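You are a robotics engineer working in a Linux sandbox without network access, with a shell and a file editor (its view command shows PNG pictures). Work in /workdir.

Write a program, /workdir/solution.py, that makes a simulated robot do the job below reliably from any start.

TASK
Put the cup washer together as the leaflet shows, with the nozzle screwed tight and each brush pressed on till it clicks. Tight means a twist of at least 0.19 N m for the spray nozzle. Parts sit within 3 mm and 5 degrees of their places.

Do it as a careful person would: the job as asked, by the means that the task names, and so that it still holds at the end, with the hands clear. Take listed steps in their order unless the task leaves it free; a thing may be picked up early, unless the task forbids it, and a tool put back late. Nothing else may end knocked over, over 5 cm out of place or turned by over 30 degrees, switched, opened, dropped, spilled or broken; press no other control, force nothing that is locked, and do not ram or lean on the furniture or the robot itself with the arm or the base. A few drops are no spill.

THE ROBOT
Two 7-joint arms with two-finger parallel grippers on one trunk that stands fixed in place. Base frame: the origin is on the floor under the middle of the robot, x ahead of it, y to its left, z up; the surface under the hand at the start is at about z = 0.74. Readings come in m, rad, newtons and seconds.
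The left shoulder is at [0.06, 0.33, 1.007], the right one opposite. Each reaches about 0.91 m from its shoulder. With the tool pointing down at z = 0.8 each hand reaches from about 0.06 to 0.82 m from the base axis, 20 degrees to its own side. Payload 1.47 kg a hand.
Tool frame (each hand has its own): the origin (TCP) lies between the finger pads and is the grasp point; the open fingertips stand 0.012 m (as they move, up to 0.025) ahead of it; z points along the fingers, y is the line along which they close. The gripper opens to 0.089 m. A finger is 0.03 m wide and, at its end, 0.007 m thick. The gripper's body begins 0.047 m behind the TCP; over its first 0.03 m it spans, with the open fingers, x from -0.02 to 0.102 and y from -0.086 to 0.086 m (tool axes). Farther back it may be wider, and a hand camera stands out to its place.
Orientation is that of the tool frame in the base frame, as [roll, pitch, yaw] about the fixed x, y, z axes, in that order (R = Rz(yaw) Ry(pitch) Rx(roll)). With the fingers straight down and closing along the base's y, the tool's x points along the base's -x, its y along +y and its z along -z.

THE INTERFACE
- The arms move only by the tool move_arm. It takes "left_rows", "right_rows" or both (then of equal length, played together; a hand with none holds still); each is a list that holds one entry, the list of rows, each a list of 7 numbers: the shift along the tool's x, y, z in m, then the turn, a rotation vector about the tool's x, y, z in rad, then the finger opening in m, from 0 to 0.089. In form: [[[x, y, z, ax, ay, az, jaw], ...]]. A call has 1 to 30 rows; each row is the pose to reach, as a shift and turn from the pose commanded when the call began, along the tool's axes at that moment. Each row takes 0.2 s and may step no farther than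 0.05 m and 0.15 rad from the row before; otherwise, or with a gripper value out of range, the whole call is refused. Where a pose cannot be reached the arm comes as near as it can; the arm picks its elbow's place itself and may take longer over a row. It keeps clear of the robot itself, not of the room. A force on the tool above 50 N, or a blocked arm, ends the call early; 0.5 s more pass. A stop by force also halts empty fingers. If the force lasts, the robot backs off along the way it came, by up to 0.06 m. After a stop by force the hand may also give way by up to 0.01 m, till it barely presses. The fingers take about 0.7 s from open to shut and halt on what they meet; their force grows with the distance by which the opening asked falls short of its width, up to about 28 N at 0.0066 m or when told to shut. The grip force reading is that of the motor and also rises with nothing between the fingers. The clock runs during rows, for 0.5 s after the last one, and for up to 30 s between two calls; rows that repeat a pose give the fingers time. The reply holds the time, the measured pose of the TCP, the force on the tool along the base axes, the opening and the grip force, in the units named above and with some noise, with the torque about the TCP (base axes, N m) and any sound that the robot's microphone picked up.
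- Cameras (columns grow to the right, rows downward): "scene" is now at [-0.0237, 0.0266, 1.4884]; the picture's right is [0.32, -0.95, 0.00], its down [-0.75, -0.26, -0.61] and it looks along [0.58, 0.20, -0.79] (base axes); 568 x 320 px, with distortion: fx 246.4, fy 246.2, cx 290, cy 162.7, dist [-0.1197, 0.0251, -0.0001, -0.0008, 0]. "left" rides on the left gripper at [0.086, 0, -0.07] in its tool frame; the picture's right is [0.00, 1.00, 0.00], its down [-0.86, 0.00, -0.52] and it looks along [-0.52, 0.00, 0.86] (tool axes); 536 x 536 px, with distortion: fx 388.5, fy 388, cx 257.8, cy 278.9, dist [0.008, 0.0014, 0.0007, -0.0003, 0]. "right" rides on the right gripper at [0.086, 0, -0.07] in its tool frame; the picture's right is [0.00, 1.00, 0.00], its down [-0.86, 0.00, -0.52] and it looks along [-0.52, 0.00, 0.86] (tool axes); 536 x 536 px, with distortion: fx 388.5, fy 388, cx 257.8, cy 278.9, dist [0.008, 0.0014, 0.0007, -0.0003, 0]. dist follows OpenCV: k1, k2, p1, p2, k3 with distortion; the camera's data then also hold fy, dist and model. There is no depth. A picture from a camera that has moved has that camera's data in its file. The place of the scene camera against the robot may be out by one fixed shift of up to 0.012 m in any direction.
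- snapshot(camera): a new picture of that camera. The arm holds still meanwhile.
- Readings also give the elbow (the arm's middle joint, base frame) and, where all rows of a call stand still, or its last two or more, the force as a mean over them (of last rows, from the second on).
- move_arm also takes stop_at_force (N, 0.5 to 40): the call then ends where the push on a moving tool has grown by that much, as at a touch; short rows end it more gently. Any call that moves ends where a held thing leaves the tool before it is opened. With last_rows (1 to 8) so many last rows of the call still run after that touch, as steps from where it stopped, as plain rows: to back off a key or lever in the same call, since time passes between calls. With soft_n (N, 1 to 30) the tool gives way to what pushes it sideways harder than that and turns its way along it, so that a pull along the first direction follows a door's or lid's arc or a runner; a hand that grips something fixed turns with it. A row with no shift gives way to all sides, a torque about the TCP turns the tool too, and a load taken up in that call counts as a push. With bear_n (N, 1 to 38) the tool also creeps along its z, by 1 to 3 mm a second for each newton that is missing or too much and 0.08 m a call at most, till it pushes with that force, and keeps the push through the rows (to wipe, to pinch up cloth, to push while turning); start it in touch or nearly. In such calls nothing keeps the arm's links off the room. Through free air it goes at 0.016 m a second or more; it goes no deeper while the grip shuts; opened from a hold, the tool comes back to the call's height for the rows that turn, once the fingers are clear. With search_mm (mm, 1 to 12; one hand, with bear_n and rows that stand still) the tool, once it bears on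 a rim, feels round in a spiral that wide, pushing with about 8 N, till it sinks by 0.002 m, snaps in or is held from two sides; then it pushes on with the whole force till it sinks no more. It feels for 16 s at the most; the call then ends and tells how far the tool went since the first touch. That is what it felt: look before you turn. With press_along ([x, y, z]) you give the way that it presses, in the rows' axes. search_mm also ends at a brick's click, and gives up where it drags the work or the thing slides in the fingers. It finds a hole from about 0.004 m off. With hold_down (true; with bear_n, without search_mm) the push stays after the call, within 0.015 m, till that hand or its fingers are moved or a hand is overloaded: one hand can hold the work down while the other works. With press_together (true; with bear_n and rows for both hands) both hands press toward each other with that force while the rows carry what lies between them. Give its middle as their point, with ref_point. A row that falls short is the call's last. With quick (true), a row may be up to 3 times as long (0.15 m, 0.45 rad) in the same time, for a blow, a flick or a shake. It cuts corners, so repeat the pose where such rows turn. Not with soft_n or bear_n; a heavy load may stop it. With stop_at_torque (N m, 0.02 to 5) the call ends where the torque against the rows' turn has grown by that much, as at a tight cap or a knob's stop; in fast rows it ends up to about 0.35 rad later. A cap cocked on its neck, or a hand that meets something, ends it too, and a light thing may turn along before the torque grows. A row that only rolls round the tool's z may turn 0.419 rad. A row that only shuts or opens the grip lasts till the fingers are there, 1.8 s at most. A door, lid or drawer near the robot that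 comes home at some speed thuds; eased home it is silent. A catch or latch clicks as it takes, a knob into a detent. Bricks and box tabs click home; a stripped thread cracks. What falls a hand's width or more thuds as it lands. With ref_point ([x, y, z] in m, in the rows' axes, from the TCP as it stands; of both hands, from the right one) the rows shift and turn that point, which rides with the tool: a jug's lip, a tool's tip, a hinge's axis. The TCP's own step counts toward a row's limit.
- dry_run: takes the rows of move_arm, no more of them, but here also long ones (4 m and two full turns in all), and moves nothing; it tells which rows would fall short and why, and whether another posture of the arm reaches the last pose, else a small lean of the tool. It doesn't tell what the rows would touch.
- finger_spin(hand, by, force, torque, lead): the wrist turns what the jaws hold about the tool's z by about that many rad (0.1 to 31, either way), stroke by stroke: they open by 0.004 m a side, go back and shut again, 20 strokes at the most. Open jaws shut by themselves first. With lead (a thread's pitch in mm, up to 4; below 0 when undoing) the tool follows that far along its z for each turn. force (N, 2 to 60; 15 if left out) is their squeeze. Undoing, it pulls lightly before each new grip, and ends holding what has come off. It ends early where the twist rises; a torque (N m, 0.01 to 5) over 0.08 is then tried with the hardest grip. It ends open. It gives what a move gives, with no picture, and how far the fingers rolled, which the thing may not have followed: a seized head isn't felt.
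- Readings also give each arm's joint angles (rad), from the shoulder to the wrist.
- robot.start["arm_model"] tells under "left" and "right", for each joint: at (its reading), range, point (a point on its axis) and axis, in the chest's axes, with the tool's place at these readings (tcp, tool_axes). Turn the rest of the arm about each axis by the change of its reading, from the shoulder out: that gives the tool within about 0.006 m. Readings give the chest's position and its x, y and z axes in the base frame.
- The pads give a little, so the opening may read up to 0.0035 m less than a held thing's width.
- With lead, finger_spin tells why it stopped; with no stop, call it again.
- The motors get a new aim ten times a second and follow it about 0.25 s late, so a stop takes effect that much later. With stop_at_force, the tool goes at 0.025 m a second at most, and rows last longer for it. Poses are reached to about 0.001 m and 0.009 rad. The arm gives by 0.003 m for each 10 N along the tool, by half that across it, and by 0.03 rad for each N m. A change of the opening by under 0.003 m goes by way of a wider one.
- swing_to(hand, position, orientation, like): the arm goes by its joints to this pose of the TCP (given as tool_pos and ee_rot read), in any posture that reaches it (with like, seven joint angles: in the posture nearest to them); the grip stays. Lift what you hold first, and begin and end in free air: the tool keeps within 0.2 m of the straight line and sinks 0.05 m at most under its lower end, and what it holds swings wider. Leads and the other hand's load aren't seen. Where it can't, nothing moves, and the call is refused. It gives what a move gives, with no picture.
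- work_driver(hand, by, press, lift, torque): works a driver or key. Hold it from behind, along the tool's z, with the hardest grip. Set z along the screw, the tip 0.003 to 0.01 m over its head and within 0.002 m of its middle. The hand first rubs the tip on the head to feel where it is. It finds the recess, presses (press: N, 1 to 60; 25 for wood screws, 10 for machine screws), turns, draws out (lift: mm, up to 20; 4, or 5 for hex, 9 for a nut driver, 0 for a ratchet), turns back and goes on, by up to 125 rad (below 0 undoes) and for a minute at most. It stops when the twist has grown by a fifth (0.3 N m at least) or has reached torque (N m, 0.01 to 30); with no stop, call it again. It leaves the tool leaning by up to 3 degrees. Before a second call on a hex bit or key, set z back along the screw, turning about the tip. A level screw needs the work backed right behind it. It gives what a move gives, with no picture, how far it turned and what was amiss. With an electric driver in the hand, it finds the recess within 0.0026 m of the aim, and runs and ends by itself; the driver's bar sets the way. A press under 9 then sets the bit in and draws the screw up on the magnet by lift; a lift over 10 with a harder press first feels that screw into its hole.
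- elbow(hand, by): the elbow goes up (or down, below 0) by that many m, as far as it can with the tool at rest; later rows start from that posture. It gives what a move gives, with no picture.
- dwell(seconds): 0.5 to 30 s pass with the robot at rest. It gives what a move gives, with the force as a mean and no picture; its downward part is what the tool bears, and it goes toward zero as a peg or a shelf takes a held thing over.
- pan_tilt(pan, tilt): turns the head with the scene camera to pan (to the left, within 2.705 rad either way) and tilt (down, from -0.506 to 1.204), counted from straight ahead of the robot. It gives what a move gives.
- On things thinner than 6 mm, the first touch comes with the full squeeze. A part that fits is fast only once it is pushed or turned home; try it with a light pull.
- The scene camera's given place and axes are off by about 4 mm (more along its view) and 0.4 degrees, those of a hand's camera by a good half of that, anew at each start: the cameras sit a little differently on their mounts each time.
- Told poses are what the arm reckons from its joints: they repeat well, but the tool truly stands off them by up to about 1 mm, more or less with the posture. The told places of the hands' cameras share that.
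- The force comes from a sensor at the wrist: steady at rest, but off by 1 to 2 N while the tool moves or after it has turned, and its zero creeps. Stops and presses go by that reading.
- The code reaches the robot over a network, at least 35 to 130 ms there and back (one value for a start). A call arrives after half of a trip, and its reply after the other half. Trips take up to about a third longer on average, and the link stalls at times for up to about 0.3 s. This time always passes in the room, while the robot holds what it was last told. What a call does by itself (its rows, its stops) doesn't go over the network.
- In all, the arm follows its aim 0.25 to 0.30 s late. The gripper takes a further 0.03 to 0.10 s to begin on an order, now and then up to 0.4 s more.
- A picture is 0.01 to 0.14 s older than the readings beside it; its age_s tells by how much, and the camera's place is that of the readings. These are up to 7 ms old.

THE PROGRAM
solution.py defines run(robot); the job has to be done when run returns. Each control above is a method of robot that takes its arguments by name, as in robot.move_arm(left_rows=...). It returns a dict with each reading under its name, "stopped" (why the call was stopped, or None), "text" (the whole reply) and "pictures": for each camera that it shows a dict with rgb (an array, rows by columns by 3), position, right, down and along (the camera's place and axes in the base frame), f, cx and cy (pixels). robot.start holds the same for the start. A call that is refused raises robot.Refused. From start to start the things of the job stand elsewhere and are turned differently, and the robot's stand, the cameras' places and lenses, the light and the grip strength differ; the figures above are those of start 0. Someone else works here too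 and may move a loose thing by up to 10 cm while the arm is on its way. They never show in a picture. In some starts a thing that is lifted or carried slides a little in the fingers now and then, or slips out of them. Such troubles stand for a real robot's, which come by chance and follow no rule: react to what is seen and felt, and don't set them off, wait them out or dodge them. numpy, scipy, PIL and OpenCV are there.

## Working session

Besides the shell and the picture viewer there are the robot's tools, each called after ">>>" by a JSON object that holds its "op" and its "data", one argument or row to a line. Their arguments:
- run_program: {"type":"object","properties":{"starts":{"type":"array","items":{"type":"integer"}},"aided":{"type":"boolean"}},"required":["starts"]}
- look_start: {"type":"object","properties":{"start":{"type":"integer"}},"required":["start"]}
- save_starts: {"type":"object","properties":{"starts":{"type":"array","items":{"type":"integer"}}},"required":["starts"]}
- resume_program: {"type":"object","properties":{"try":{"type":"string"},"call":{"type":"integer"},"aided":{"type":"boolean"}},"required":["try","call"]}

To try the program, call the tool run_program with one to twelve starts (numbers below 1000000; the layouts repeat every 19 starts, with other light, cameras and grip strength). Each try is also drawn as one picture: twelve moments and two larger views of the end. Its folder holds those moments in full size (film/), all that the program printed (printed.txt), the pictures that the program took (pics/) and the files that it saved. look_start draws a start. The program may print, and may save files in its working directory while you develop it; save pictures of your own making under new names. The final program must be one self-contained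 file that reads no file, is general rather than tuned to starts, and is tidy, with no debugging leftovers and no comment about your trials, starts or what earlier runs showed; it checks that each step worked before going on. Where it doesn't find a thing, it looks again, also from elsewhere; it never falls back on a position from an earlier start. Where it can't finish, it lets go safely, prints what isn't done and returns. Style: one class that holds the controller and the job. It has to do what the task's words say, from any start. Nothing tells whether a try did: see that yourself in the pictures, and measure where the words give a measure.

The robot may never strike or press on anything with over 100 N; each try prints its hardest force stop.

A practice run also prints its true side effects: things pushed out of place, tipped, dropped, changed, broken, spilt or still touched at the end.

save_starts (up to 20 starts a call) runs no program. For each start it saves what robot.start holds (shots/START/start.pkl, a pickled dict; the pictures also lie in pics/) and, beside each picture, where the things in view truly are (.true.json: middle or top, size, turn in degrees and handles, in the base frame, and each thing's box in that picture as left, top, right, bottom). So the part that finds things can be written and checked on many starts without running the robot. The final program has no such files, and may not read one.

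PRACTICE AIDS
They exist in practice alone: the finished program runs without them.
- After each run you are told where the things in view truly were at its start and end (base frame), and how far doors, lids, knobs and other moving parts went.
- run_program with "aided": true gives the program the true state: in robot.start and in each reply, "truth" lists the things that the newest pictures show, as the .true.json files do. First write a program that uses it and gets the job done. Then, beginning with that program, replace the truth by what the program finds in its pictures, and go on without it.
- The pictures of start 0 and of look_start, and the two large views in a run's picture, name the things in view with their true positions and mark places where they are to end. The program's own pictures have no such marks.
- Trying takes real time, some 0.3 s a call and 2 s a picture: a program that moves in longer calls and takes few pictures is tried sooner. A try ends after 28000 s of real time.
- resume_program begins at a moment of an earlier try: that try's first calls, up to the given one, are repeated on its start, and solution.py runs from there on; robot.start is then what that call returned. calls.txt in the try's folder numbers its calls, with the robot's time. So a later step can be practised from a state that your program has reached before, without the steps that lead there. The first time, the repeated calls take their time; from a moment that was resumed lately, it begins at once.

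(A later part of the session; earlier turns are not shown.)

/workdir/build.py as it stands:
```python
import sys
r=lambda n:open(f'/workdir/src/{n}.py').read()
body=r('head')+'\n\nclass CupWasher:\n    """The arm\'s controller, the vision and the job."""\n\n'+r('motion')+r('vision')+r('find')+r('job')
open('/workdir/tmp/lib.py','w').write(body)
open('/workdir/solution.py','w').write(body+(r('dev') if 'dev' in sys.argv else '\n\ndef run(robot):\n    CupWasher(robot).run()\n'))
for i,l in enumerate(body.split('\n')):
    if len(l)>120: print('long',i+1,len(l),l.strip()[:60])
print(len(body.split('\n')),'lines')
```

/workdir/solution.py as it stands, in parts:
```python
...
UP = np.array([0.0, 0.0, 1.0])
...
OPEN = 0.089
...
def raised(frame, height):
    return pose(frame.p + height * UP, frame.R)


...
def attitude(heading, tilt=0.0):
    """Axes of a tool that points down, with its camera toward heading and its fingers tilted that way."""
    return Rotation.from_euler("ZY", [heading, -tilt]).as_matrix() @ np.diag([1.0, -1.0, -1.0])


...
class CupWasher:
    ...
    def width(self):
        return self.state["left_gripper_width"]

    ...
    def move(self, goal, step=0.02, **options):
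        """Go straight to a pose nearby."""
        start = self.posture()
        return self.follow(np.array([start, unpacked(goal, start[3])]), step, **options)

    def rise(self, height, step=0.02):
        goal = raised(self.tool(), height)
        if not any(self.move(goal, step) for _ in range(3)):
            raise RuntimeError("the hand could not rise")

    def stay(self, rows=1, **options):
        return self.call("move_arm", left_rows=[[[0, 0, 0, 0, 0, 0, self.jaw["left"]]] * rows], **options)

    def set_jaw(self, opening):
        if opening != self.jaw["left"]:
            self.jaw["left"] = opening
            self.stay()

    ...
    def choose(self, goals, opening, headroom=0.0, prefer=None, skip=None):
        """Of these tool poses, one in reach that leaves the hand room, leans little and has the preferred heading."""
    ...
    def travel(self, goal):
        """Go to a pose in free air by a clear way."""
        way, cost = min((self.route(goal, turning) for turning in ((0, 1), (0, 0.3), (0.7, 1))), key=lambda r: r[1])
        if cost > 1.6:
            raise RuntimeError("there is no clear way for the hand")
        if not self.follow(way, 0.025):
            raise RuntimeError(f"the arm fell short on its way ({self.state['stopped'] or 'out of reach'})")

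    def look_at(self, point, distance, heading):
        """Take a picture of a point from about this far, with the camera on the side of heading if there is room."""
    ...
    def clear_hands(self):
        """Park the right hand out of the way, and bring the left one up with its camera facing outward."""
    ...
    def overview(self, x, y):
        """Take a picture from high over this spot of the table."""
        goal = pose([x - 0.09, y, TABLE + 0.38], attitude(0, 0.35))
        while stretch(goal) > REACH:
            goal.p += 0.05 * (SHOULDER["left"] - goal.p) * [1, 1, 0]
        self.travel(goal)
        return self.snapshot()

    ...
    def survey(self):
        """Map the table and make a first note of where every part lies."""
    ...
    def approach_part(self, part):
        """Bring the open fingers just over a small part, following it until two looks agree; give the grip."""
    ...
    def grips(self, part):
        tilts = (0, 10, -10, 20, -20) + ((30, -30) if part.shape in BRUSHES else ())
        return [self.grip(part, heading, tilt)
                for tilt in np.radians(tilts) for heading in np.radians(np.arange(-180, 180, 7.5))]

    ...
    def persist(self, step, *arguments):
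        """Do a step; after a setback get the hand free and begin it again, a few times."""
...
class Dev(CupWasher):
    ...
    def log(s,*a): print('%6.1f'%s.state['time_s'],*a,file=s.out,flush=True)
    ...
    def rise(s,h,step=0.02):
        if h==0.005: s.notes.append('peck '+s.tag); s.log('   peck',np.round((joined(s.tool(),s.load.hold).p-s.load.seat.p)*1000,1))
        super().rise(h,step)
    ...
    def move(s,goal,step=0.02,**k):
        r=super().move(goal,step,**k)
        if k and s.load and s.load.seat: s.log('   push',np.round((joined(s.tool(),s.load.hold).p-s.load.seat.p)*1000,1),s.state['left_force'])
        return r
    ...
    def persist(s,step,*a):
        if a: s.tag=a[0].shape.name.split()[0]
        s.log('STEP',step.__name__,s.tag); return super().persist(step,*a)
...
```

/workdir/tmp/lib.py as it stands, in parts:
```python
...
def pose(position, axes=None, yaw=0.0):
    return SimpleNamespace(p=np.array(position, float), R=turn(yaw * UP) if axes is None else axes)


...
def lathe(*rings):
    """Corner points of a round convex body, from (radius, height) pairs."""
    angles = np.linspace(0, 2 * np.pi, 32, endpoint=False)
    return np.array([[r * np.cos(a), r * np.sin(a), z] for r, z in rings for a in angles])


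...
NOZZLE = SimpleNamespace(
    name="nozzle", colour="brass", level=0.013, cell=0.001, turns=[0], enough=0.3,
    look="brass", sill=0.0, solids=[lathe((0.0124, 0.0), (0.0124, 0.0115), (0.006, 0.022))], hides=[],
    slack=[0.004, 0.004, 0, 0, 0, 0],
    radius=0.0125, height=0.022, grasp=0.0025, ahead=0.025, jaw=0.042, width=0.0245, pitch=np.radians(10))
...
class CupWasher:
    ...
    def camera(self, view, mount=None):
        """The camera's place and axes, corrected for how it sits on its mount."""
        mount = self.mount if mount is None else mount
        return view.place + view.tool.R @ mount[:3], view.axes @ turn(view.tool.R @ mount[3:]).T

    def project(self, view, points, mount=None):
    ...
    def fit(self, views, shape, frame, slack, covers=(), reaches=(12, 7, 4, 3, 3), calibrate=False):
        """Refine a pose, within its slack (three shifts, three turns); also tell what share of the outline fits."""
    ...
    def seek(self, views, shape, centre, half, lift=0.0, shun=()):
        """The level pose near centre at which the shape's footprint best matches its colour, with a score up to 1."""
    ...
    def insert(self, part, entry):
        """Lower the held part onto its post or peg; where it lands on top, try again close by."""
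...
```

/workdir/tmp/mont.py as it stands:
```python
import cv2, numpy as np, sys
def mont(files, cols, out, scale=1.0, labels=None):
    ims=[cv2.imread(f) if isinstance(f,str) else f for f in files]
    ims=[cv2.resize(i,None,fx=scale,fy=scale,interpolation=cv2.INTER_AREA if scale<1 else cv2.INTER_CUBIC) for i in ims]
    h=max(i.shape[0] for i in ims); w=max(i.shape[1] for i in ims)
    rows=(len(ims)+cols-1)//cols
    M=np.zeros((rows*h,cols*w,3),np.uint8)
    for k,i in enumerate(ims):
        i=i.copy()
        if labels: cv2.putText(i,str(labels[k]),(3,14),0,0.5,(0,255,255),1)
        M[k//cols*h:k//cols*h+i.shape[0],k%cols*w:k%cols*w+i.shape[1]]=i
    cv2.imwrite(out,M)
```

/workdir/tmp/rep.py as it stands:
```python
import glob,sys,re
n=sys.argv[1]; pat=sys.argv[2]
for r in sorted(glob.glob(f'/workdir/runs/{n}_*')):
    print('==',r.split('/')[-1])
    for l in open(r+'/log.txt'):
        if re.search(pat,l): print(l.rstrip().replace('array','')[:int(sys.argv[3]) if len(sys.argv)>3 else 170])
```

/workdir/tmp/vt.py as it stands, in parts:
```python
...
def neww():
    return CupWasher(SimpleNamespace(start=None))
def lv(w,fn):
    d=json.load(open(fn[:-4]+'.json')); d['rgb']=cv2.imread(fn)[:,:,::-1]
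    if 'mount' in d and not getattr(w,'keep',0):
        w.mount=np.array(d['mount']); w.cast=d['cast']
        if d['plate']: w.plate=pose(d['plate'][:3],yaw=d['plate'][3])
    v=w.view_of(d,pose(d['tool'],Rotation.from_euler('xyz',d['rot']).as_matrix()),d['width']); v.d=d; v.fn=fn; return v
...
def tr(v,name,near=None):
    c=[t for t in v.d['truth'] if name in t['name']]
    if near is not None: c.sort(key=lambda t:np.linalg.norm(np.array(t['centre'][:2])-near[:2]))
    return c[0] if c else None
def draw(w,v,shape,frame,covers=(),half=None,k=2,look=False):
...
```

>>> {"op": "run_program", "data": {
  "starts": [15,16,8],
  "aided": true
}}

```text
start 15: the program ran to its end; ended at 288 s after 193 calls; force stops 0; side effects: none; picture: runs/016_start15/film.png
truly, at the start (base frame, m): round strainer middle [0.462, 0.385, 0.748], turned 111.0 degrees; rinser star middle [0.5, 0.209, 0.748], turned 30.0 degrees; spray nozzle middle [0.398, 0.156, 0.751], turned -165.0 degrees; short brush middle [0.475, 0.015, 0.818], turned 63.0 degrees; tall brush middle [0.632, -0.066, 0.836], turned 63.0 degrees; short brush middle [0.553, -0.026, 0.818], turned 63.0 degrees; red line plug middle [0.65, -0.233, 0.748], turned -18.0 degrees
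truly, at the end (base frame, m): round strainer middle [0.625, 0.304, 0.768], turned 119.0 degrees; rinser star middle [0.625, 0.303, 0.784], turned 30.0 degrees; spray nozzle middle [0.471, 0.318, 0.752], turned 11.0 degrees; short brush middle [0.475, 0.015, 0.818], turned 63.0 degrees; tall brush middle [0.632, -0.066, 0.836], turned 63.0 degrees; short brush middle [0.553, -0.026, 0.818], turned 63.0 degrees; brush rest middle [0.553, -0.026, 0.755], turned -117.0 degrees; cup washer leaflet middle [0.878, 0.187, 0.873], turned -97.0 degrees
Setback: the star is not seated on the post.
the nozzle slipped out of the fingers
the nozzle slipped out of the fingers
Traceback (most recent call last):
  File "solution.py", line 1168, in run
    try: d.run()
         ~~~~~^^
  File "solution.py", line 1161, in run
    hd = lay(H, pt + abs(T - T0))
  File "solution.py", line 1138, in lay
    assert gap > 0.005
           ^^^^^^^^^^^
AssertionError
elbow 0.152 t 288 []

start 16: the program ran to its end; ended at 235 s after 143 calls; force stops 0; side effects: none; picture: runs/016_start16/film.png
truly, at the start (base frame, m): round strainer middle [0.531, 0.532, 0.748], turned 2.0 degrees; rinser star middle [0.506, 0.331, 0.748], turned 76.0 degrees; spray nozzle middle [0.451, 0.492, 0.751], turned 88.0 degrees; short brush middle [0.579, 0.056, 0.818], turned 102.0 degrees; tall brush middle [0.751, 0.094, 0.836], turned 102.0 degrees; short brush middle [0.665, 0.075, 0.818], turned 102.0 degrees
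truly, at the end (base frame, m): round strainer middle [0.674, 0.454, 0.768], turned 3.0 degrees; rinser star middle [0.674, 0.453, 0.784], turned 90.0 degrees; spray nozzle middle [0.509, 0.422, 0.752], turned 156.0 degrees; short brush middle [0.579, 0.056, 0.818], turned 102.0 degrees; tall brush middle [0.751, 0.094, 0.836], turned 102.0 degrees; short brush middle [0.665, 0.075, 0.818], turned 102.0 degrees; cup washer leaflet middle [0.877, 0.392, 0.873], turned -96.0 degrees; brush rest middle [0.665, 0.075, 0.755], turned -78.0 degrees
Traceback (most recent call last):
  File "solution.py", line 1168, in run
    try: d.run()
         ~~~~~^^
  File "solution.py", line 1161, in run
    hd = lay(H, pt + abs(T - T0))
  File "solution.py", line 1138, in lay
    assert gap > 0.005
           ^^^^^^^^^^^
AssertionError
elbow 0.192 t 235 []

start 8: the program ran to its end; ended at 186 s after 108 calls; force stops 0; side effects: none; picture: runs/016_start8/film.png
truly, at the start (base frame, m): round strainer middle [0.455, 0.487, 0.748], turned 27.0 degrees; rinser star middle [0.457, 0.296, 0.748], turned -96.0 degrees; spray nozzle middle [0.579, -0.057, 0.751], turned 40.0 degrees; short brush middle [0.483, 0.125, 0.818], turned 78.0 degrees; tall brush middle [0.655, 0.088, 0.836], turned 78.0 degrees; short brush middle [0.569, 0.106, 0.818], turned 78.0 degrees; brush rest middle [0.569, 0.106, 0.755], turned -102.0 degrees; red line plug middle [0.65, -0.133, 0.748], turned -18.0 degrees
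truly, at the end (base frame, m): spray nozzle middle [0.463, 0.409, 0.751], turned 89.0 degrees; short brush middle [0.483, 0.125, 0.818], turned 78.0 degrees; tall brush middle [0.655, 0.088, 0.836], turned 78.0 degrees; short brush middle [0.569, 0.106, 0.818], turned 78.0 degrees; brush rest middle [0.569, 0.106, 0.755], turned -102.0 degrees; cup washer leaflet middle [0.848, 0.35, 0.873], turned -87.0 degrees
Setback: the strainer slipped out of the fingers.
Traceback (most recent call last):
  File "solution.py", line 1168, in run
    try: d.run()
         ~~~~~^^
  File "solution.py", line 1161, in run
    hd = lay(H, pt + abs(T - T0))
  File "solution.py", line 1139, in lay
    s.travel(raised(goal, lift + 0.03))
    ~~~~~~~~^^^^^^^^^^^^^^^^^^^^^^^^^^^
  File "solution.py", line 332, in travel
    if not self.follow(way, 0.025):
           ~~~~~~~~~~~^^^^^^^^^^^^
  File "solution.py", line 1085, in follow
    return super().follow(way,step,hand,**k)
           ~~~~~~~~~~~~~~^^^^^^^^^^^^^^^^^^^
  File "solution.py", line 211, in follow
    reply = self.call("move_arm", **{f"{hand}_rows": [np.array(rows).tolist()]}, **options)
  File "solution.py", line 1036, in call
    try: return super().call(control,**k)
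                ~~~~~~~~~~~~^^^^^^^^^^^^^
  File "solution.py", line 184, in call
    raise RuntimeError(f"the {part.shape.name} slipped out of the fingers")
RuntimeError: the nozzle slipped out of the fingers
elbow 0.244 t 186 []
```

```bash
cd /workdir && for s in 15 16 8; do echo == $s; grep -E 'STATE|LAY|joints|SETBACK|  !|took' runs/016_start$s/log.txt | sed 's/array//g' | awk '/STATE/{if(last==$3)next; last=$3} {print}' | cut -c1-210; done
```

```text
== 15
  60.6    took [-0.0009  0.0002 -0.0004] w 0.0244 g 27.7
  96.0    took [-0.0005  0.0003  0.0004] w 0.0248 g 27.6
 109.6 SETBACK the star is not seated on the post
 120.6    took [ 0.0002 -0.      0.0003] w 0.0248 g 27.6
 146.9    took [-0.0004 -0.0006 -0.0002] w 0.0244 g 28.2
 146.9 LAY lift 0.0000 tilt 0 gap 0.049 nozzle tilt 0
 149.2   ! move_arm ['stopped in row 8 (left hand): the held thing left the tool; the commanded pose is now the measured one'] [0.4418 0.2453 0.798 ] w 0.0 tq 0.0
 149.2 SETBACK the nozzle slipped out of the fingers
 164.4    took [-0.0002  0.      0.0004] w 0.0248 g 28.0
 164.4 LAY lift 0.0000 tilt 0 gap 0.050 nozzle tilt 0
 167.1   ! move_arm ['stopped in row 7 (left hand): the held thing left the tool; the commanded pose is now the measured one'] [0.4698 0.3031 0.7988] w 0.0 tq 0.0
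 167.1 SETBACK the nozzle slipped out of the fingers
 182.3    took [-0.0004  0.0008  0.0002] w 0.0244 g 28.5
 182.3 LAY lift 0.0000 tilt 0 gap 0.050 nozzle tilt 0
 187.0    joints [0.075, 0.197, -0.01, 2.471, 0.009, 0.468, 1.63] elbow [0.1691, 0.3219, 1.2841] [-0.1, -0.2, -0.4]
 193.6 STATE T000 hd 144 [0.47   0.3025 0.7511] {'centre': [0.47, 0.303, 0.751], 'yaw': -130.0, 'tilt': 0, 'size': [0.025, 0.024, 0.022]}
 220.3    took [0.0001 0.0003 0.0001] w 0.0244 g 28.7
 220.3 LAY lift 0.0000 tilt 50 gap 0.035 nozzle tilt 75
 226.7    joints [0.443, 0.358, 0.042, 2.361, -1.138, 1.009, 2.637] elbow [0.196, 0.263, 1.263] [0.1, 0.2, -0.3]
 231.8 STATE T075 hd -110 [0.47   0.3025 0.7548] {'centre': [0.458, 0.292, 0.751], 'yaw': 12.0, 'tilt': 128, 'size': [0.025, 0.024, 0.022]}
 253.5    took [-0.0005  0.001   0.0002] w 0.0276 g 28.2
 253.5 LAY lift 0.0000 tilt 19 gap 0.049 nozzle tilt 130
 258.1    joints [-0.113, 0.244, 0.04, 2.374, 0.513, 0.672, 0.89] elbow [0.1808, 0.3419, 1.2789] [-0.2, -0.1, 0.6]
 262.5 STATE T129 hd -100 [0.47   0.3025 0.7516] {'centre': [0.472, 0.303, 0.751], 'yaw': 20.0, 'tilt': 128, 'size': [0.025, 0.024, 0.022]}
 284.9    took [-0.0001 -0.0005 -0.0005] w 0.0272 g 27.4
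 284.9 LAY lift 0.0013 tilt 37 gap -0.022 nozzle tilt 180
== 16
  63.2    took [-0.     -0.     -0.0001] w 0.0242 g 21.4
  96.7    took [0.0003 0.0003 0.    ] w 0.0238 g 21.9
 124.5    took [-0.      0.0005 -0.0002] w 0.0242 g 22.0
 124.5 LAY lift 0.0000 tilt 0 gap 0.049 nozzle tilt 0
 129.6    joints [-0.271, 0.358, 0.005, 2.222, -0.003, 0.56, 1.309] elbow [0.2061, 0.37, 1.263] [0.0, 0.2, -0.7]
 136.0 STATE T000 hd -163 [0.52   0.4534 0.7511] {'centre': [0.52, 0.454, 0.751], 'yaw': 52.0, 'tilt': 0, 'size': [0.025, 0.024, 0.022]}
 164.1    took [-0.     -0.0003  0.0006] w 0.025 g 21.4
 164.1 LAY lift 0.0000 tilt 50 gap 0.049 nozzle tilt 75
 171.0    joints [-0.019, 0.375, 0.07, 2.347, -1.508, 0.85, 2.588] elbow [0.216, 0.329, 1.2602] [0.0, -0.3, -0.7]
 176.3 STATE T075 hd -110 [0.52   0.4534 0.7548] {'centre': [0.518, 0.443, 0.751], 'yaw': -171.0, 'tilt': 128, 'size': [0.025, 0.024, 0.022]}
 200.7    took [ 0.0005  0.     -0.0001] w 0.025 g 21.9
 200.7 LAY lift 0.0000 tilt 19 gap 0.049 nozzle tilt 129
 205.4    joints [-0.836, 0.511, 0.476, 2.028, 0.07, 0.836, 0.948] elbow [0.2011, 0.45, 1.24] [0.0, 0.0, -0.4]
 210.0 STATE T129 hd -100 [0.52   0.4534 0.7516] {'centre': [0.52, 0.453, 0.751], 'yaw': -161.0, 'tilt': 128, 'size': [0.025, 0.024, 0.022]}
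 232.3    took [ 0.0002 -0.0002  0.    ] w 0.025 g 22.1
 232.3 LAY lift 0.0007 tilt 37 gap -0.021 nozzle tilt 180
== 8
  64.2   ! move_arm ['stopped in row 7 (left hand): the held thing left the tool; the commanded pose is now the measured one'] [0.4557 0.488  0.8009] w 0.0 tq -0.01
  64.2 SETBACK the strainer slipped out of the fingers
  78.3    took [-0.0001 -0.0005  0.0002] w 0.0249 g 20.2
 106.3    took [-0.0002 -0.0001 -0.0001] w 0.0237 g 19.4
 136.1    took [-0.0001  0.0001 -0.0002] w 0.024 g 19.5
 136.1 LAY lift 0.0000 tilt 0 gap 0.049 nozzle tilt 0
 144.7    joints [-0.091, 0.218, -0.086, 2.442, 0.042, 0.487, 1.361] elbow [0.173, 0.345, 1.282] [-0.2, 0.1, 0.5]
 152.1 STATE T000 hd -78 [0.4701 0.404  0.751 ] {'centre': [0.47, 0.403, 0.751], 'yaw': 18.0, 'tilt': 0, 'size': [0.025, 0.024, 0.022]}
 179.4    took [-0.0005  0.0002 -0.0002] w 0.0243 g 19.8
 179.4 LAY lift 0.0000 tilt 50 gap 0.049 nozzle tilt 75
 183.4   ! move_arm ['stopped in row 15 (left hand): the held thing left the tool; the commanded pose is now the measured one'] [0.4676 0.3898 0.8019] w 0.0 tq 0.0
```

```bash
cd /workdir && cat > tmp/t15.py <<'E'
import sys; sys.path.insert(0,'tmp')
from vt import *
w=neww(); ims=[];lab=[]
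def crop(fn,half=0.028):
    v=lv(w,fn); t=tr(v,'nozzle')
    if not t: return
    c=np.array(t['centre']); px=w.project(v,c); h=half*388/((c-v.place)@v.axes[2]); k=100/h
    im=cv2.warpAffine(cv2.imread(fn),np.array([[k,0,100-k*px[0]],[0,k,100-k*px[1]]]),(200,200),flags=cv2.INTER_CUBIC)
    ims.append(np.uint8(255*(im[::-1,::-1]/255)**0.75)); lab.append('%s %s t%d z%.0f'%(fn.split('/')[-2][9:],fn.split('/')[-1][1:4],t['tilt'],1000*(c[2]-0.74)))
for r in ('016_start15','016_start16'):
    for f in sorted(glob.glob(f'runs/{r}/d*_T075*.png'))[:5]+sorted(glob.glob(f'runs/{r}/d*_T129*.png'))[:2]: crop(f)
for f in sorted(glob.glob('runs/014_start6/d*.png'))[24:48]:
    if len(ims)<26 and 'inspect' in f: crop(f,0.04)
for k in (26,27): crop(glob.glob('runs/014_start2/d%03d*.png'%k)[0])
mont(ims,7,'tmp/a.png',1,lab)
E
python tmp/t15.py
```

```text
(no output)
```

View /workdir/tmp/a.png

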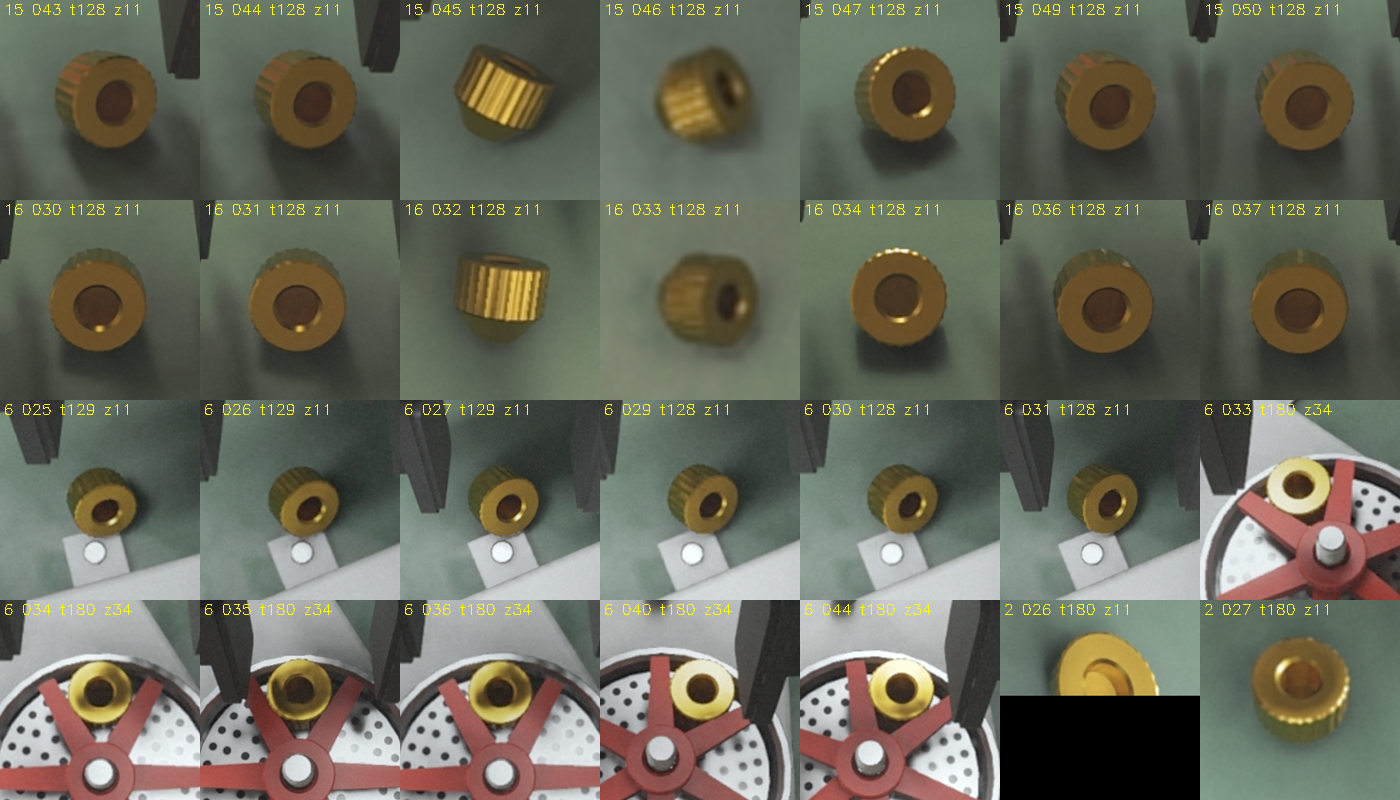

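```bash
cd /workdir && cat > tmp/t16.py <<'E'
import sys,time; sys.path.insert(0,'tmp')
from vt import *
w=neww()
G=lambda r,ks:[glob.glob(f'runs/{r}/d%03d*.png'%k)[0] for k in ks]
sets=[sorted(glob.glob(f'runs/{r}/d*_{t}_look_at.png')) for r,t in (('016_start15','T000'),('016_start15','T075'),('016_start15','T129'),('016_start16','T000'),('016_start16','T075'),('016_start16','T129'),('016_start8','T000'))]
sets+=[G('014_start6',(33,34,40)),G('014_start6',(29,31)),G('014_start2',(26,27))]
def meet(rays):
    A=[np.eye(3)-np.outer(d,d)/(d@d) for o,d in rays]
    return np.linalg.solve(sum(A),sum(a@o for a,(o,d) in zip(A,rays)))
for prof in ([(0.0124,0),(0.0124,0.0115),(0.006,0.022)],[(0.0124,0),(0.0124,0.0128),(0.005,0.022)]):
  SH=SimpleNamespace(**vars(NOZZLE)); SH.solids=[lathe(*prof)-[0,0,0.011]]; SH.sill=-1
  ims=[]
  for fs in sets:
    V=[lv(w,f) for f in fs]; t=tr(V[0],'nozzle'); c=np.array(t['centre'])
    rays=[]
    for v in V:
        f=w.seek([v],NOZZLE,c,0.05,0.0); o=w.camera(v)[0]; rays.append((o,f.p+[0,0,0.013]-o))
    m=meet(rays); t0=time.time()
    res=[]
    for T,H in [(0,0),(180,0)]+[(128,h) for h in range(0,360,45)]+[(70,h) for h in range(0,360,90)]:
        f=w.fit(V,SH,pose(m,Rotation.from_euler('ZY',[H,T],degrees=True).as_matrix()),[0.004]*3+[0.3]*3,reaches=(12,7,4,3,2))
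        res.append(f)
    res.sort(key=lambda f:-f.quality); a=res[0].R[:,2]
    oth=[f for f in res if f.R[:,2]@a<0.85]
    D=lambda f:'T%.0f H%.0f q%.2f'%(np.degrees(np.arccos(f.R[2,2])),np.degrees(np.arctan2(f.R[1,2],f.R[0,2])),f.quality)
    print(fs[0][9:24],'true',t['tilt'],'tri',(m-c)*1000,'fit',(res[0].p-c)*1000,D(res[0]),'| next',D(oth[0]),'%.1fs'%(time.time()-t0))
    if len(V)==3: ims+=[draw(w,v,SH,res[0],half=55,k=1.8) for v in V]
mont(ims,6,'tmp/a.png')
E
python tmp/t16.py
```

```text
start15/d037_T0 true 0 tri [ 1.08 -1.24  1.  ] fit [ 0.42 -0.66 -7.9 ] T176 H-151 q0.81 | next T3 H-24 q0.80 0.8s
start15/d043_T0 true 128 tri [-1.46  1.08  1.74] fit [ 1.24 -0.3   2.34] T120 H-70 q0.82 | next T153 H163 q0.73 0.8s
start15/d049_T1 true 128 tri [-1.7   1.    1.81] fit [-0.04 -1.46 -0.25] T131 H-73 q0.84 | next T166 H151 q0.74 1.0s
start16/d024_T0 true 0 tri [-0.03 -0.69  1.44] fit [ 0.03 -0.38  0.9 ] T2 H79 q0.62 | next T176 H22 q0.47 0.9s
start16/d030_T0 true 128 tri [0.96 1.24 1.57] fit [1.88 4.26 4.31] T24 H69 q0.80 | next T144 H-98 q0.78 0.7s
start16/d036_T1 true 128 tri [-0.85  1.48  1.21] fit [-1.87  1.4  -1.68] T147 H-123 q0.79 | next T47 H82 q0.68 0.7s
start8/d024_T00 true 0 tri [ 1.08 -0.2   1.09] fit [0.8  0.62 0.43] T3 H-41 q0.76 | next T40 H-85 q0.57 0.7s
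start6/d033_noz true 180 tri [ 0.06  2.53 13.74] fit [-0.12  0.66 14.41] T15 H85 q0.75 | next T168 H-98 q0.74 0.9s
start6/d029_noz true 128 tri [1. 2. 2.] fit [-1.62 -0.5   1.78] T130 H-156 q0.96 | next T37 H15 q0.95 0.6s
start2/d026_noz true 180 tri [ 3.19  5.68 -1.62] fit [ 0.59 -0.16 -0.49] T170 H-86 q0.98 | next T6 H162 q0.97 0.6s
start15/d037_T0 true 0 tri [ 1.08 -1.24  1.  ] fit [-0.18 -0.34 -7.83] T172 H171 q0.77 | next T9 H-5 q0.76 0.9s
start15/d043_T0 true 128 tri [-1.46  1.08  1.74] fit [ 0.23 -0.63  2.57] T118 H-81 q0.84 | next T147 H150 q0.75 0.7s
start15/d049_T1 true 128 tri [-1.7   1.    1.81] fit [-0.59 -1.24  0.93] T127 H-77 q0.82 | next T23 H92 q0.76 0.8s
start16/d024_T0 true 0 tri [-0.03 -0.69  1.44] fit [ 0.05 -0.5   0.01] T3 H-101 q0.55 | next T65 H102 q0.50 0.6s
start16/d030_T0 true 128 tri [0.96 1.24 1.57] fit [-0.1  -1.47 -3.91] T144 H-109 q0.80 | next T17 H70 q0.78 0.6s
start16/d036_T1 true 128 tri [-0.85  1.48  1.21] fit [-1.45  1.06 -1.94] T147 H-116 q0.76 | next T59 H86 q0.63 0.7s
start8/d024_T00 true 0 tri [ 1.08 -0.2   1.09] fit [0.85 0.14 0.13] T9 H-67 q0.73 | next T127 H131 q0.55 0.6s
start6/d033_noz true 180 tri [ 0.06  2.53 13.74] fit [-0.1   0.4  13.55] T16 H85 q0.74 | next T162 H-86 q0.74 1.0s
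start6/d029_noz true 128 tri [1. 2. 2.] fit [-2.33  0.1  -1.64] T131 H-157 q0.95 | next T44 H17 q0.93 0.7s
start2/d026_noz true 180 tri [ 3.19  5.68 -1.62] fit [ 0.59 -0.78  0.58] T164 H-87 q0.98 | next T7 H-177 q0.93 0.6s
```

View /workdir/tmp/a.png

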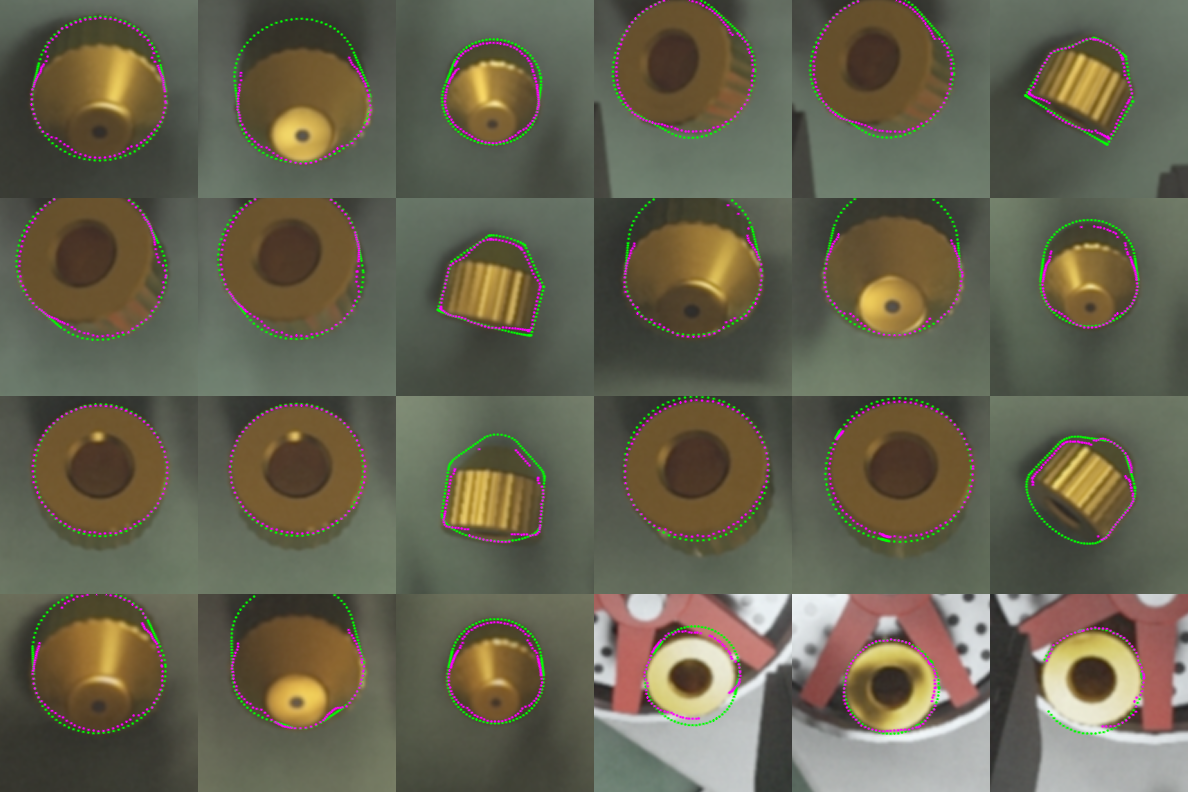

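```bash
cd /workdir && cat > tmp/exp3.py <<'E'


class Exp(Dev):
    def where(s):
        t = [t for t in s.truth if 'nozzle' in t['name']]
        if not t:
            s.overview(s.plate.p[0], s.plate.p[1] - 0.03); t = [t for t in s.truth if 'nozzle' in t['name']]
        return t[0]

    def run(s):
        rng = np.random.default_rng(int(1e6 * s.state['left_tool_pos'][0]))
        strainer, star, noz = s.parts[:3]
        s.clear_hands(); s.survey(); s.persist(s.put_on_post, strainer); s.persist(s.put_on_post, star)
        s.tag = 'nozzle'
        grip = s.approach_part(noz)
        for k, (dx, dy, dz, tilt) in enumerate(((-0.15, 0, 0.12, 35), (-0.14, 0.0, 0.17, 0), (-0.01, -0.12, 0.1, -25), (-0.068, -0.04, 0.08, 30), (-0.02, 0.015, 0.095, 10))):
            s.move(raised(grip, 0.0), 0.004, stop_at_force=5); s.set_jaw(0.0)
            s.log('w', s.width()); s.rise(0.04, 0.01)
            noz.frame = None
            axes = attitude(np.radians(rng.uniform(70, 110)), np.radians(tilt))
            s.travel(pose(s.plate.p + [dx, dy, dz] - 0.025 * axes[:, 2], axes))
            s.set_jaw(OPEN); s.stay(3)
            s.tag = 'F%d' % k
            s.look_at(s.plate.p + [dx, dy, 0], 0.3, 0.0)
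            t = s.where(); c = np.array(t['centre']); noz.frame = pose(c - 0.011 * UP)
            for h in (110, 0, -110):
                s.look_at(c, 0.16, np.radians(h))
            t = s.where(); c = np.array(t['centre']); noz.frame = pose(c - 0.011 * UP)
            s.log('STATE', k, np.round(c - s.plate.p, 3), t['tilt'])
            s.overview(s.plate.p[0], s.plate.p[1] - 0.03)
            if k == 4 or c[0] < s.plate.p[0] - 0.26: break
            s.set_jaw(0.045)
            grip = s.choose([g for g in s.grips(noz) if g.tilt == 0], 0.045, 0.05, skip=noz)
            s.travel(raised(grip, 0.04))


def run(robot):
    d = Exp(robot)
    try: d.run()
    except Exception as e:
        print(repr(e)); d.load=None; d.set_jaw(0.05); d.rise(0.05)
    print('elbow %.3f t %.0f' % (d.elb, d.state['time_s']), d.notes[:8])
E
python build.py dev && cat tmp/exp3.py >> solution.py
```

```text
long 943 124 if self.load or self.jaw["left"] == 0 or self.gaps(self.tool
1029 lines
```

>>> {"op": "run_program", "data": {
  "starts": [1,3,7,12,17,18],
  "aided": true
}}

```text
start 1: the program ran to its end; ended at 187 s after 118 calls; force stops 0; side effects: none; picture: runs/017_start1/film.png
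truly, at the start (base frame, m): round strainer middle [0.32, 0.387, 0.748], turned -104.0 degrees; rinser star middle [0.362, 0.165, 0.748], turned 48.0 degrees; spray nozzle middle [0.435, 0.387, 0.751], turned 95.0 degrees; short brush middle [0.433, 0.014, 0.818], turned 57.0 degrees; tall brush middle [0.581, -0.082, 0.836], turned 57.0 degrees; short brush middle [0.507, -0.034, 0.818], turned 57.0 degrees; brush rest middle [0.507, -0.034, 0.755], turned -123.0 degrees; red line plug middle [0.55, -0.233, 0.748], turned -18.0 degrees; blue line plug middle [0.604, -0.233, 0.748], turned -18.0 degrees; cup washer leaflet middle [0.801, 0.247, 0.873], turned -90.0 degrees; yellow line plug middle [0.658, -0.233, 0.748], turned -18.0 degrees
truly, at the end (base frame, m): round strainer middle [0.526, 0.303, 0.768], turned -102.0 degrees; rinser star middle [0.524, 0.303, 0.784], turned 30.0 degrees; spray nozzle middle [0.451, 0.375, 0.751], turned 164.0 degrees; short brush middle [0.433, 0.014, 0.818], turned 57.0 degrees; tall brush middle [0.581, -0.082, 0.836], turned 57.0 degrees; short brush middle [0.507, -0.034, 0.818], turned 57.0 degrees; cup washer leaflet middle [0.801, 0.247, 0.873], turned -90.0 degrees; brush rest middle [0.507, -0.034, 0.755], turned -123.0 degrees; red line plug middle [0.55, -0.233, 0.748], turned -18.0 degrees
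Setback: the strainer slipped out of the fingers.
RuntimeError('the arm fell short on its way (stopped in row 1 (left hand): the held thing left the tool; the commanded pose is now the measured one)')
elbow 0.152 t 187 ['peck star', 'peck star', 'peck star', 'peck star', 'peck star']

start 3: the program ran to its end; ended at 278 s after 161 calls; force stops 0; side effects: washer nozzle was dropped, not set down; picture: runs/017_start3/film.png
truly, at the start (base frame, m): round strainer middle [0.535, 0.443, 0.748], turned 99.0 degrees; rinser star middle [0.516, 0.294, 0.748], turned -66.0 degrees; spray nozzle middle [0.439, 0.46, 0.751], turned 133.0 degrees; short brush middle [0.583, 0.025, 0.818], turned 69.0 degrees; tall brush middle [0.747, -0.039, 0.836], turned 69.0 degrees; short brush middle [0.665, -0.007, 0.818], turned 69.0 degrees; brush rest middle [0.665, -0.007, 0.755], turned -111.0 degrees; red line plug middle [0.7, -0.183, 0.748], turned -18.0 degrees
truly, at the end (base frame, m): round strainer middle [0.675, 0.353, 0.768], turned 99.0 degrees; rinser star middle [0.675, 0.353, 0.784], turned -91.0 degrees; spray nozzle middle [0.584, 0.074, 0.757], turned -83.0 degrees; short brush middle [0.583, 0.025, 0.818], turned 69.0 degrees; tall brush middle [0.747, -0.039, 0.836], turned 69.0 degrees; short brush middle [0.665, -0.007, 0.818], turned 69.0 degrees; cup washer leaflet middle [0.919, 0.295, 0.873], turned -90.0 degrees
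elbow 0.143 t 278 []

start 7: the program ran to its end; ended at 136 s after 84 calls; force stops 0; side effects: none; picture: runs/017_start7/film.png
truly, at the start (base frame, m): round strainer middle [0.459, 0.38, 0.748], turned 106.0 degrees; rinser star middle [0.501, 0.201, 0.748], turned 3.0 degrees; spray nozzle middle [0.408, 0.23, 0.751], turned 123.0 degrees; short brush middle [0.531, -0.01, 0.818], turned 110.0 degrees; tall brush middle [0.697, 0.049, 0.836], turned 110.0 degrees; short brush middle [0.614, 0.02, 0.818], turned 110.0 degrees; brush rest middle [0.614, 0.02, 0.755], turned -70.0 degrees; red line plug middle [0.65, -0.183, 0.748], turned -18.0 degrees
truly, at the end (base frame, m): round strainer middle [0.624, 0.354, 0.768], turned 106.0 degrees; rinser star middle [0.625, 0.353, 0.784], turned 31.0 degrees; spray nozzle middle [0.48, 0.448, 0.751], turned 103.0 degrees; short brush middle [0.531, -0.01, 0.818], turned 110.0 degrees; tall brush middle [0.697, 0.049, 0.836], turned 110.0 degrees; short brush middle [0.614, 0.02, 0.818], turned 110.0 degrees; cup washer leaflet middle [0.884, 0.301, 0.873], turned -89.0 degrees
RuntimeError('there is no clear way for the hand')
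elbow 0.208 t 136 []

start 12: the program crashed; ended at 314 s after 171 calls; force stops 1, the hardest at 78 N; side effects: none; picture: runs/017_start12/film.png
truly, at the start (base frame, m): round strainer middle [0.387, 0.377, 0.748], turned 65.0 degrees; rinser star middle [0.455, 0.213, 0.748], turned -25.0 degrees; spray nozzle middle [0.367, 0.173, 0.751], turned -92.0 degrees; short brush middle [0.426, 0.076, 0.818], turned 76.0 degrees; tall brush middle [0.597, 0.034, 0.836], turned 76.0 degrees; short brush middle [0.511, 0.055, 0.818], turned 76.0 degrees; brush rest middle [0.511, 0.055, 0.755], turned -104.0 degrees; red line plug middle [0.6, -0.183, 0.748], turned -18.0 degrees; blue line plug middle [0.654, -0.183, 0.748], turned -18.0 degrees; yellow line plug middle [0.708, -0.183, 0.748], turned -18.0 degrees; cup washer leaflet middle [0.79, 0.282, 0.873], turned -99.0 degrees
truly, at the end (base frame, m): round strainer middle [0.575, 0.353, 0.768], turned 61.0 degrees; rinser star middle [0.575, 0.353, 0.784], turned -22.0 degrees; spray nozzle middle [0.445, 0.538, 0.749], turned -133.0 degrees; short brush middle [0.426, 0.076, 0.818], turned 76.0 degrees; tall brush middle [0.597, 0.034, 0.836], turned 76.0 degrees; short brush middle [0.511, 0.055, 0.818], turned 76.0 degrees; cup washer leaflet middle [0.79, 0.282, 0.873], turned -99.0 degrees
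RuntimeError('the arm fell short on its way (stopped in row 3 (left hand): the force on the tool passed its limit at 78 N (the readings are from after the stop); the commanded pose is now the measured one)')
Traceback (most recent call last):
  File "solution.py", line 1134, in run
    try: d.run()
         ~~~~~^^
  File "solution.py", line 1122, in run
    s.look_at(c, 0.16, np.radians(h))
    ~~~~~~~~~^^^^^^^^^^^^^^^^^^^^^^^^
  File "solution.py", line 340, in look_at
    self.travel(self.choose([pose(point - axes @ (CAMERA + distance * SIGHT), axes) for axes in views],
    ~~~~~~~~~~~^^^^^^^^^^^^^^^^^^^^^^^^^^^^^^^^^^^^^^^^^^^^^^^^^^^^^^^^^^^^^^^^^^^^^^^^^^^^^^^^^^^^^^^^
  File "solution.py", line 333, in travel
    raise RuntimeError(f"the arm fell short on its way ({self.state['stopped'] or 'out of reach'})")
RuntimeError: the arm fell short on its way (stopped in row 3 (left hand): the force on the tool passed its limit at 78 N (the readings are from after the stop); the commanded pose is now the measured one)

During handling of the above exception, another exception occurred:

Traceback (most recent call last):
  File "solution.py", line 1136, in run
    print(repr(e)); d.load=None; d.set_jaw(0.05); d.rise(0.05)
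                                                  ~~~~~~^^^^^^
  File "solution.py", line 1072, in rise
    super().rise(h,step)
    ~~~~~~~~~~~~^^^^^^^^
  File "solution.py", line 226, in rise
    raise RuntimeError("the hand could not rise")
RuntimeError: the hand could not rise

start 17: the program crashed; ended at 315 s after 179 calls; force stops 0; side effects: washer nozzle was dropped, not set down; picture: runs/017_start17/film.png
truly, at the start (base frame, m): round strainer middle [0.45, 0.415, 0.748], turned 16.0 degrees; rinser star middle [0.492, 0.281, 0.748], turned 126.0 degrees; spray nozzle middle [0.401, 0.166, 0.751], turned 48.0 degrees; short brush middle [0.439, 0.043, 0.818], turned 83.0 degrees; tall brush middle [0.614, 0.023, 0.836], turned 83.0 degrees; short brush middle [0.526, 0.033, 0.818], turned 83.0 degrees; brush rest middle [0.526, 0.033, 0.755], turned -97.0 degrees; red line plug middle [0.65, -0.183, 0.748], turned -18.0 degrees; cup washer leaflet middle [0.834, 0.267, 0.873], turned -87.0 degrees; blue line plug middle [0.704, -0.183, 0.748], turned -18.0 degrees
truly, at the end (base frame, m): round strainer middle [0.625, 0.354, 0.768], turned 16.0 degrees; rinser star middle [0.625, 0.353, 0.784], turned 152.0 degrees; spray nozzle middle [0.404, 0.369, 0.751], turned -15.0 degrees; short brush middle [0.439, 0.043, 0.818], turned 83.0 degrees; tall brush middle [0.614, 0.023, 0.836], turned 83.0 degrees; short brush middle [0.526, 0.033, 0.818], turned 83.0 degrees; brush rest middle [0.526, 0.033, 0.755], turned -97.0 degrees; cup washer leaflet middle [0.834, 0.267, 0.873], turned -87.0 degrees
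Setback: the strainer is not seated on the post.
RuntimeError('the arm fell short on its way (stopped in row 7 (left hand): the arm was blocked (forearm on something outside); the commanded pose is now the measured one)')
Traceback (most recent call last):
  File "solution.py", line 1134, in run
    try: d.run()
         ~~~~~^^
  File "solution.py", line 1122, in run
    s.look_at(c, 0.16, np.radians(h))
    ~~~~~~~~~^^^^^^^^^^^^^^^^^^^^^^^^
  File "solution.py", line 340, in look_at
    self.travel(self.choose([pose(point - axes @ (CAMERA + distance * SIGHT), axes) for axes in views],
    ~~~~~~~~~~~^^^^^^^^^^^^^^^^^^^^^^^^^^^^^^^^^^^^^^^^^^^^^^^^^^^^^^^^^^^^^^^^^^^^^^^^^^^^^^^^^^^^^^^^
  File "solution.py", line 333, in travel
    raise RuntimeError(f"the arm fell short on its way ({self.state['stopped'] or 'out of reach'})")
RuntimeError: the arm fell short on its way (stopped in row 7 (left hand): the arm was blocked (forearm on something outside); the commanded pose is now the measured one)

During handling of the above exception, another exception occurred:

Traceback (most recent call last):
  File "solution.py", line 1136, in run
    print(repr(e)); d.load=None; d.set_jaw(0.05); d.rise(0.05)
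                                                  ~~~~~~^^^^^^
  File "solution.py", line 1072, in rise
    super().rise(h,step)
    ~~~~~~~~~~~~^^^^^^^^
  File "solution.py", line 226, in rise
    raise RuntimeError("the hand could not rise")
RuntimeError: the hand could not rise

start 18: the program ran to its end; ended at 252 s after 135 calls; force stops 1, the hardest at 50 N; side effects: washer nozzle is still touched; washer nozzle was dropped, not set down; picture: runs/017_start18/film.png
truly, at the start (base frame, m): round strainer middle [0.379, 0.456, 0.748], turned -76.0 degrees; rinser star middle [0.344, 0.285, 0.748], turned 131.0 degrees; spray nozzle middle [0.334, 0.164, 0.751], turned 151.0 degrees; short brush middle [0.375, 0.048, 0.818], turned 64.0 degrees; tall brush middle [0.533, -0.03, 0.836], turned 64.0 degrees; short brush middle [0.454, 0.009, 0.818], turned 64.0 degrees; brush rest middle [0.454, 0.009, 0.755], turned -116.0 degrees; red line plug middle [0.55, -0.183, 0.748], turned -18.0 degrees; blue line plug middle [0.604, -0.183, 0.748], turned -18.0 degrees; yellow line plug middle [0.658, -0.183, 0.748], turned -18.0 degrees; white line plug middle [0.712, -0.183, 0.748], turned -18.0 degrees
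truly, at the end (base frame, m): round strainer middle [0.525, 0.353, 0.768], turned -76.0 degrees; rinser star middle [0.525, 0.354, 0.784], turned 90.0 degrees; short brush middle [0.375, 0.048, 0.818], turned 64.0 degrees; tall brush middle [0.533, -0.03, 0.836], turned 64.0 degrees; short brush middle [0.454, 0.009, 0.818], turned 64.0 degrees; brush rest middle [0.454, 0.009, 0.755], turned -116.0 degrees; cup washer leaflet middle [0.766, 0.275, 0.873], turned -79.0 degrees
RuntimeError('the arm fell short on its way (stopped in row 12 (left hand): the force on the tool passed its limit at 50 N (the readings are from after the stop); the commanded pose is now the measured one)')
elbow 0.139 t 252 []
```

```bash
cd /workdir && python tmp/rep.py 017 'STATE' 80; for s in 12 17 18 7; do echo == $s; grep ' plate ' runs/017_start$s/log.txt | cut -c1-50; grep -B7 -A1 -m1 -E 'passed its limit|blocked' runs/017_start$s/log.txt | sed 's/array//g' | cut -c1-330; done; tail -4 runs/017_start7/log.txt
```

```text
== 017_start1
 167.3 STATE 0 [-0.078  0.069  0.011] 180
== 017_start12
 159.7 STATE 0 [-0.18  -0.112  0.011] 128
 199.8 STATE 1 [-0.186 -0.109  0.011] 128
 239.6 STATE 2 [-0.043 -0.127  0.027] 128
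 277.4 STATE 3 [-0.19   0.071  0.012] 89
== 017_start17
 164.2 STATE 0 [-0.107  0.022  0.011] 128
 200.6 STATE 1 [-0.098 -0.055  0.011] 128
 238.5 STATE 2 [ 0.017 -0.107  0.028] 89
 275.0 STATE 3 [-0.172 -0.063  0.012] 89
== 017_start18
 139.7 STATE 0 [-0.191 -0.03   0.011] 128
 178.0 STATE 1 [-0.142 -0.027  0.012] 89
 217.2 STATE 2 [-0.145 -0.047  0.011] 0
== 017_start3
 140.0 STATE 0 [-0.148  0.009  0.011] 0
 178.3 STATE 1 [-0.14   0.001  0.011] 0
 209.8 STATE 2 [-0.091 -0.279  0.017] 42
 241.9 STATE 3 [-0.091 -0.279  0.017] 42
 273.6 STATE 4 [-0.091 -0.279  0.017] 42
== 017_start7
== 12
  47.0 plate [0.5754 0.3528 0.74  ] -89.99 q0.97 m
 291.3 w 0.0283
 293.2    travel [0.555 0.364 0.86 ] top 0.860 hd 80
 299.1    travel [0.624 0.368 0.927] top 0.927 hd -0
 302.5   pic 42 F4_look_at [0.625 0.367 0.926] hd 0 tilt 0 J3 0.71
 302.5    travel [0.415 0.525 0.808] top 0.926 hd -90
 306.9   pic 43 F4_look_at [0.423 0.52  0.801] hd -91 tilt 32 J3 -1.14
 306.9    travel [0.415 0.525 0.808] top 0.808 hd -80
 309.2   ! move_arm ['stopped in row 3 (left hand): the force on the tool passed its limit at 78 N (the readings are from after the stop); the commanded pose is now the measured one'] [0.4246 0.5279 0.8026] w 0.0887 tq 1.51
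 312.2   ! move_arm ['the left forearm leant on something, up to 29 N', 'stopped in row 4 (left hand): the arm was blocked; the commanded pose is now the measured one'] [0.4248 0.5015 0.8503] w 0.05 tq 0.05
== 17
  48.2 plate [0.6244 0.3542 0.74  ] -89.99 q0.98 m
 288.5 w 0.0219
 290.3    travel [0.606 0.365 0.86 ] top 0.860 hd 108
 297.0    travel [0.673 0.369 0.927] top 0.927 hd 0
 301.1   pic 43 F4_look_at [0.674 0.37  0.927] hd 0 tilt 0 J3 2.43
 301.1    travel [0.405 0.366 0.818] top 0.927 hd 110
 305.2   pic 44 F4_look_at [0.404 0.366 0.819] hd 110 tilt 0 J3 2.04
 305.2    travel [0.401 0.369 0.818] top 0.819 hd 0
 308.8   ! move_arm ['the left forearm leant on something, up to 80 N', 'stopped in row 7 (left hand): the arm was blocked (forearm on something outside); the commanded pose is now the measured one'] [0.3998 0.3711 0.8152] w 0.0888 tq 0.0
 311.8   ! move_arm ['the left forearm leant on something, up to 19 N', 'stopped in row 3 (left hand): the arm was blocked (forearm on something outside); the commanded pose is now the measured one'] [0.4005 0.3709 0.8267] w 0.05 tq 0.0
== 18
  45.6 plate [0.5251 0.353  0.74  ] -90.11 q0.97 m
 231.7 w 0.0248
 233.6    travel [0.46  0.301 0.842] top 0.842 hd 105
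 239.2   ! move_arm ['heard: thud'] [0.4611 0.301  0.8419] w 0.0888 tq 0.04
 240.5   ! move_arm ['heard: thud'] [0.4611 0.301  0.8419] w 0.0888 tq 0.04
 240.5    travel [0.526 0.313 0.927] top 0.927 hd 0
 244.7   pic 39 F3_look_at [0.526 0.312 0.927] hd 0 tilt 0 J3 0.15
 244.7    travel [-0.057  0.1    0.218] top 0.927 hd 30
 248.1   ! move_arm ['stopped in row 12 (left hand): the force on the tool passed its limit at 50 N (the readings are from after the stop); the commanded pose is now the measured one'] [0.3549 0.2506 0.7524] w 0.0888 tq 0.01
 250.3   ! move_arm ['stopped in row 3 (left hand): the held thing left the tool; the commanded pose is now the measured one'] [0.3536 0.2504 0.7674] w 0.05 tq 0.0
== 7
  48.1 plate [0.6243 0.3548 0.74  ] -89.95 q0.98 m
 123.1    travel [0.543 0.355 0.927] top 0.927 hd 0
 127.0   pic 23 F0_look_at [0.543 0.355 0.926] hd 0 tilt 0 J3 0.06
 127.0    travel [0.482 0.445 0.818] top 0.926 hd 130
 132.7   pic 24 F0_look_at [0.482 0.446 0.818] hd 130 tilt 0 J3 -0.13
```

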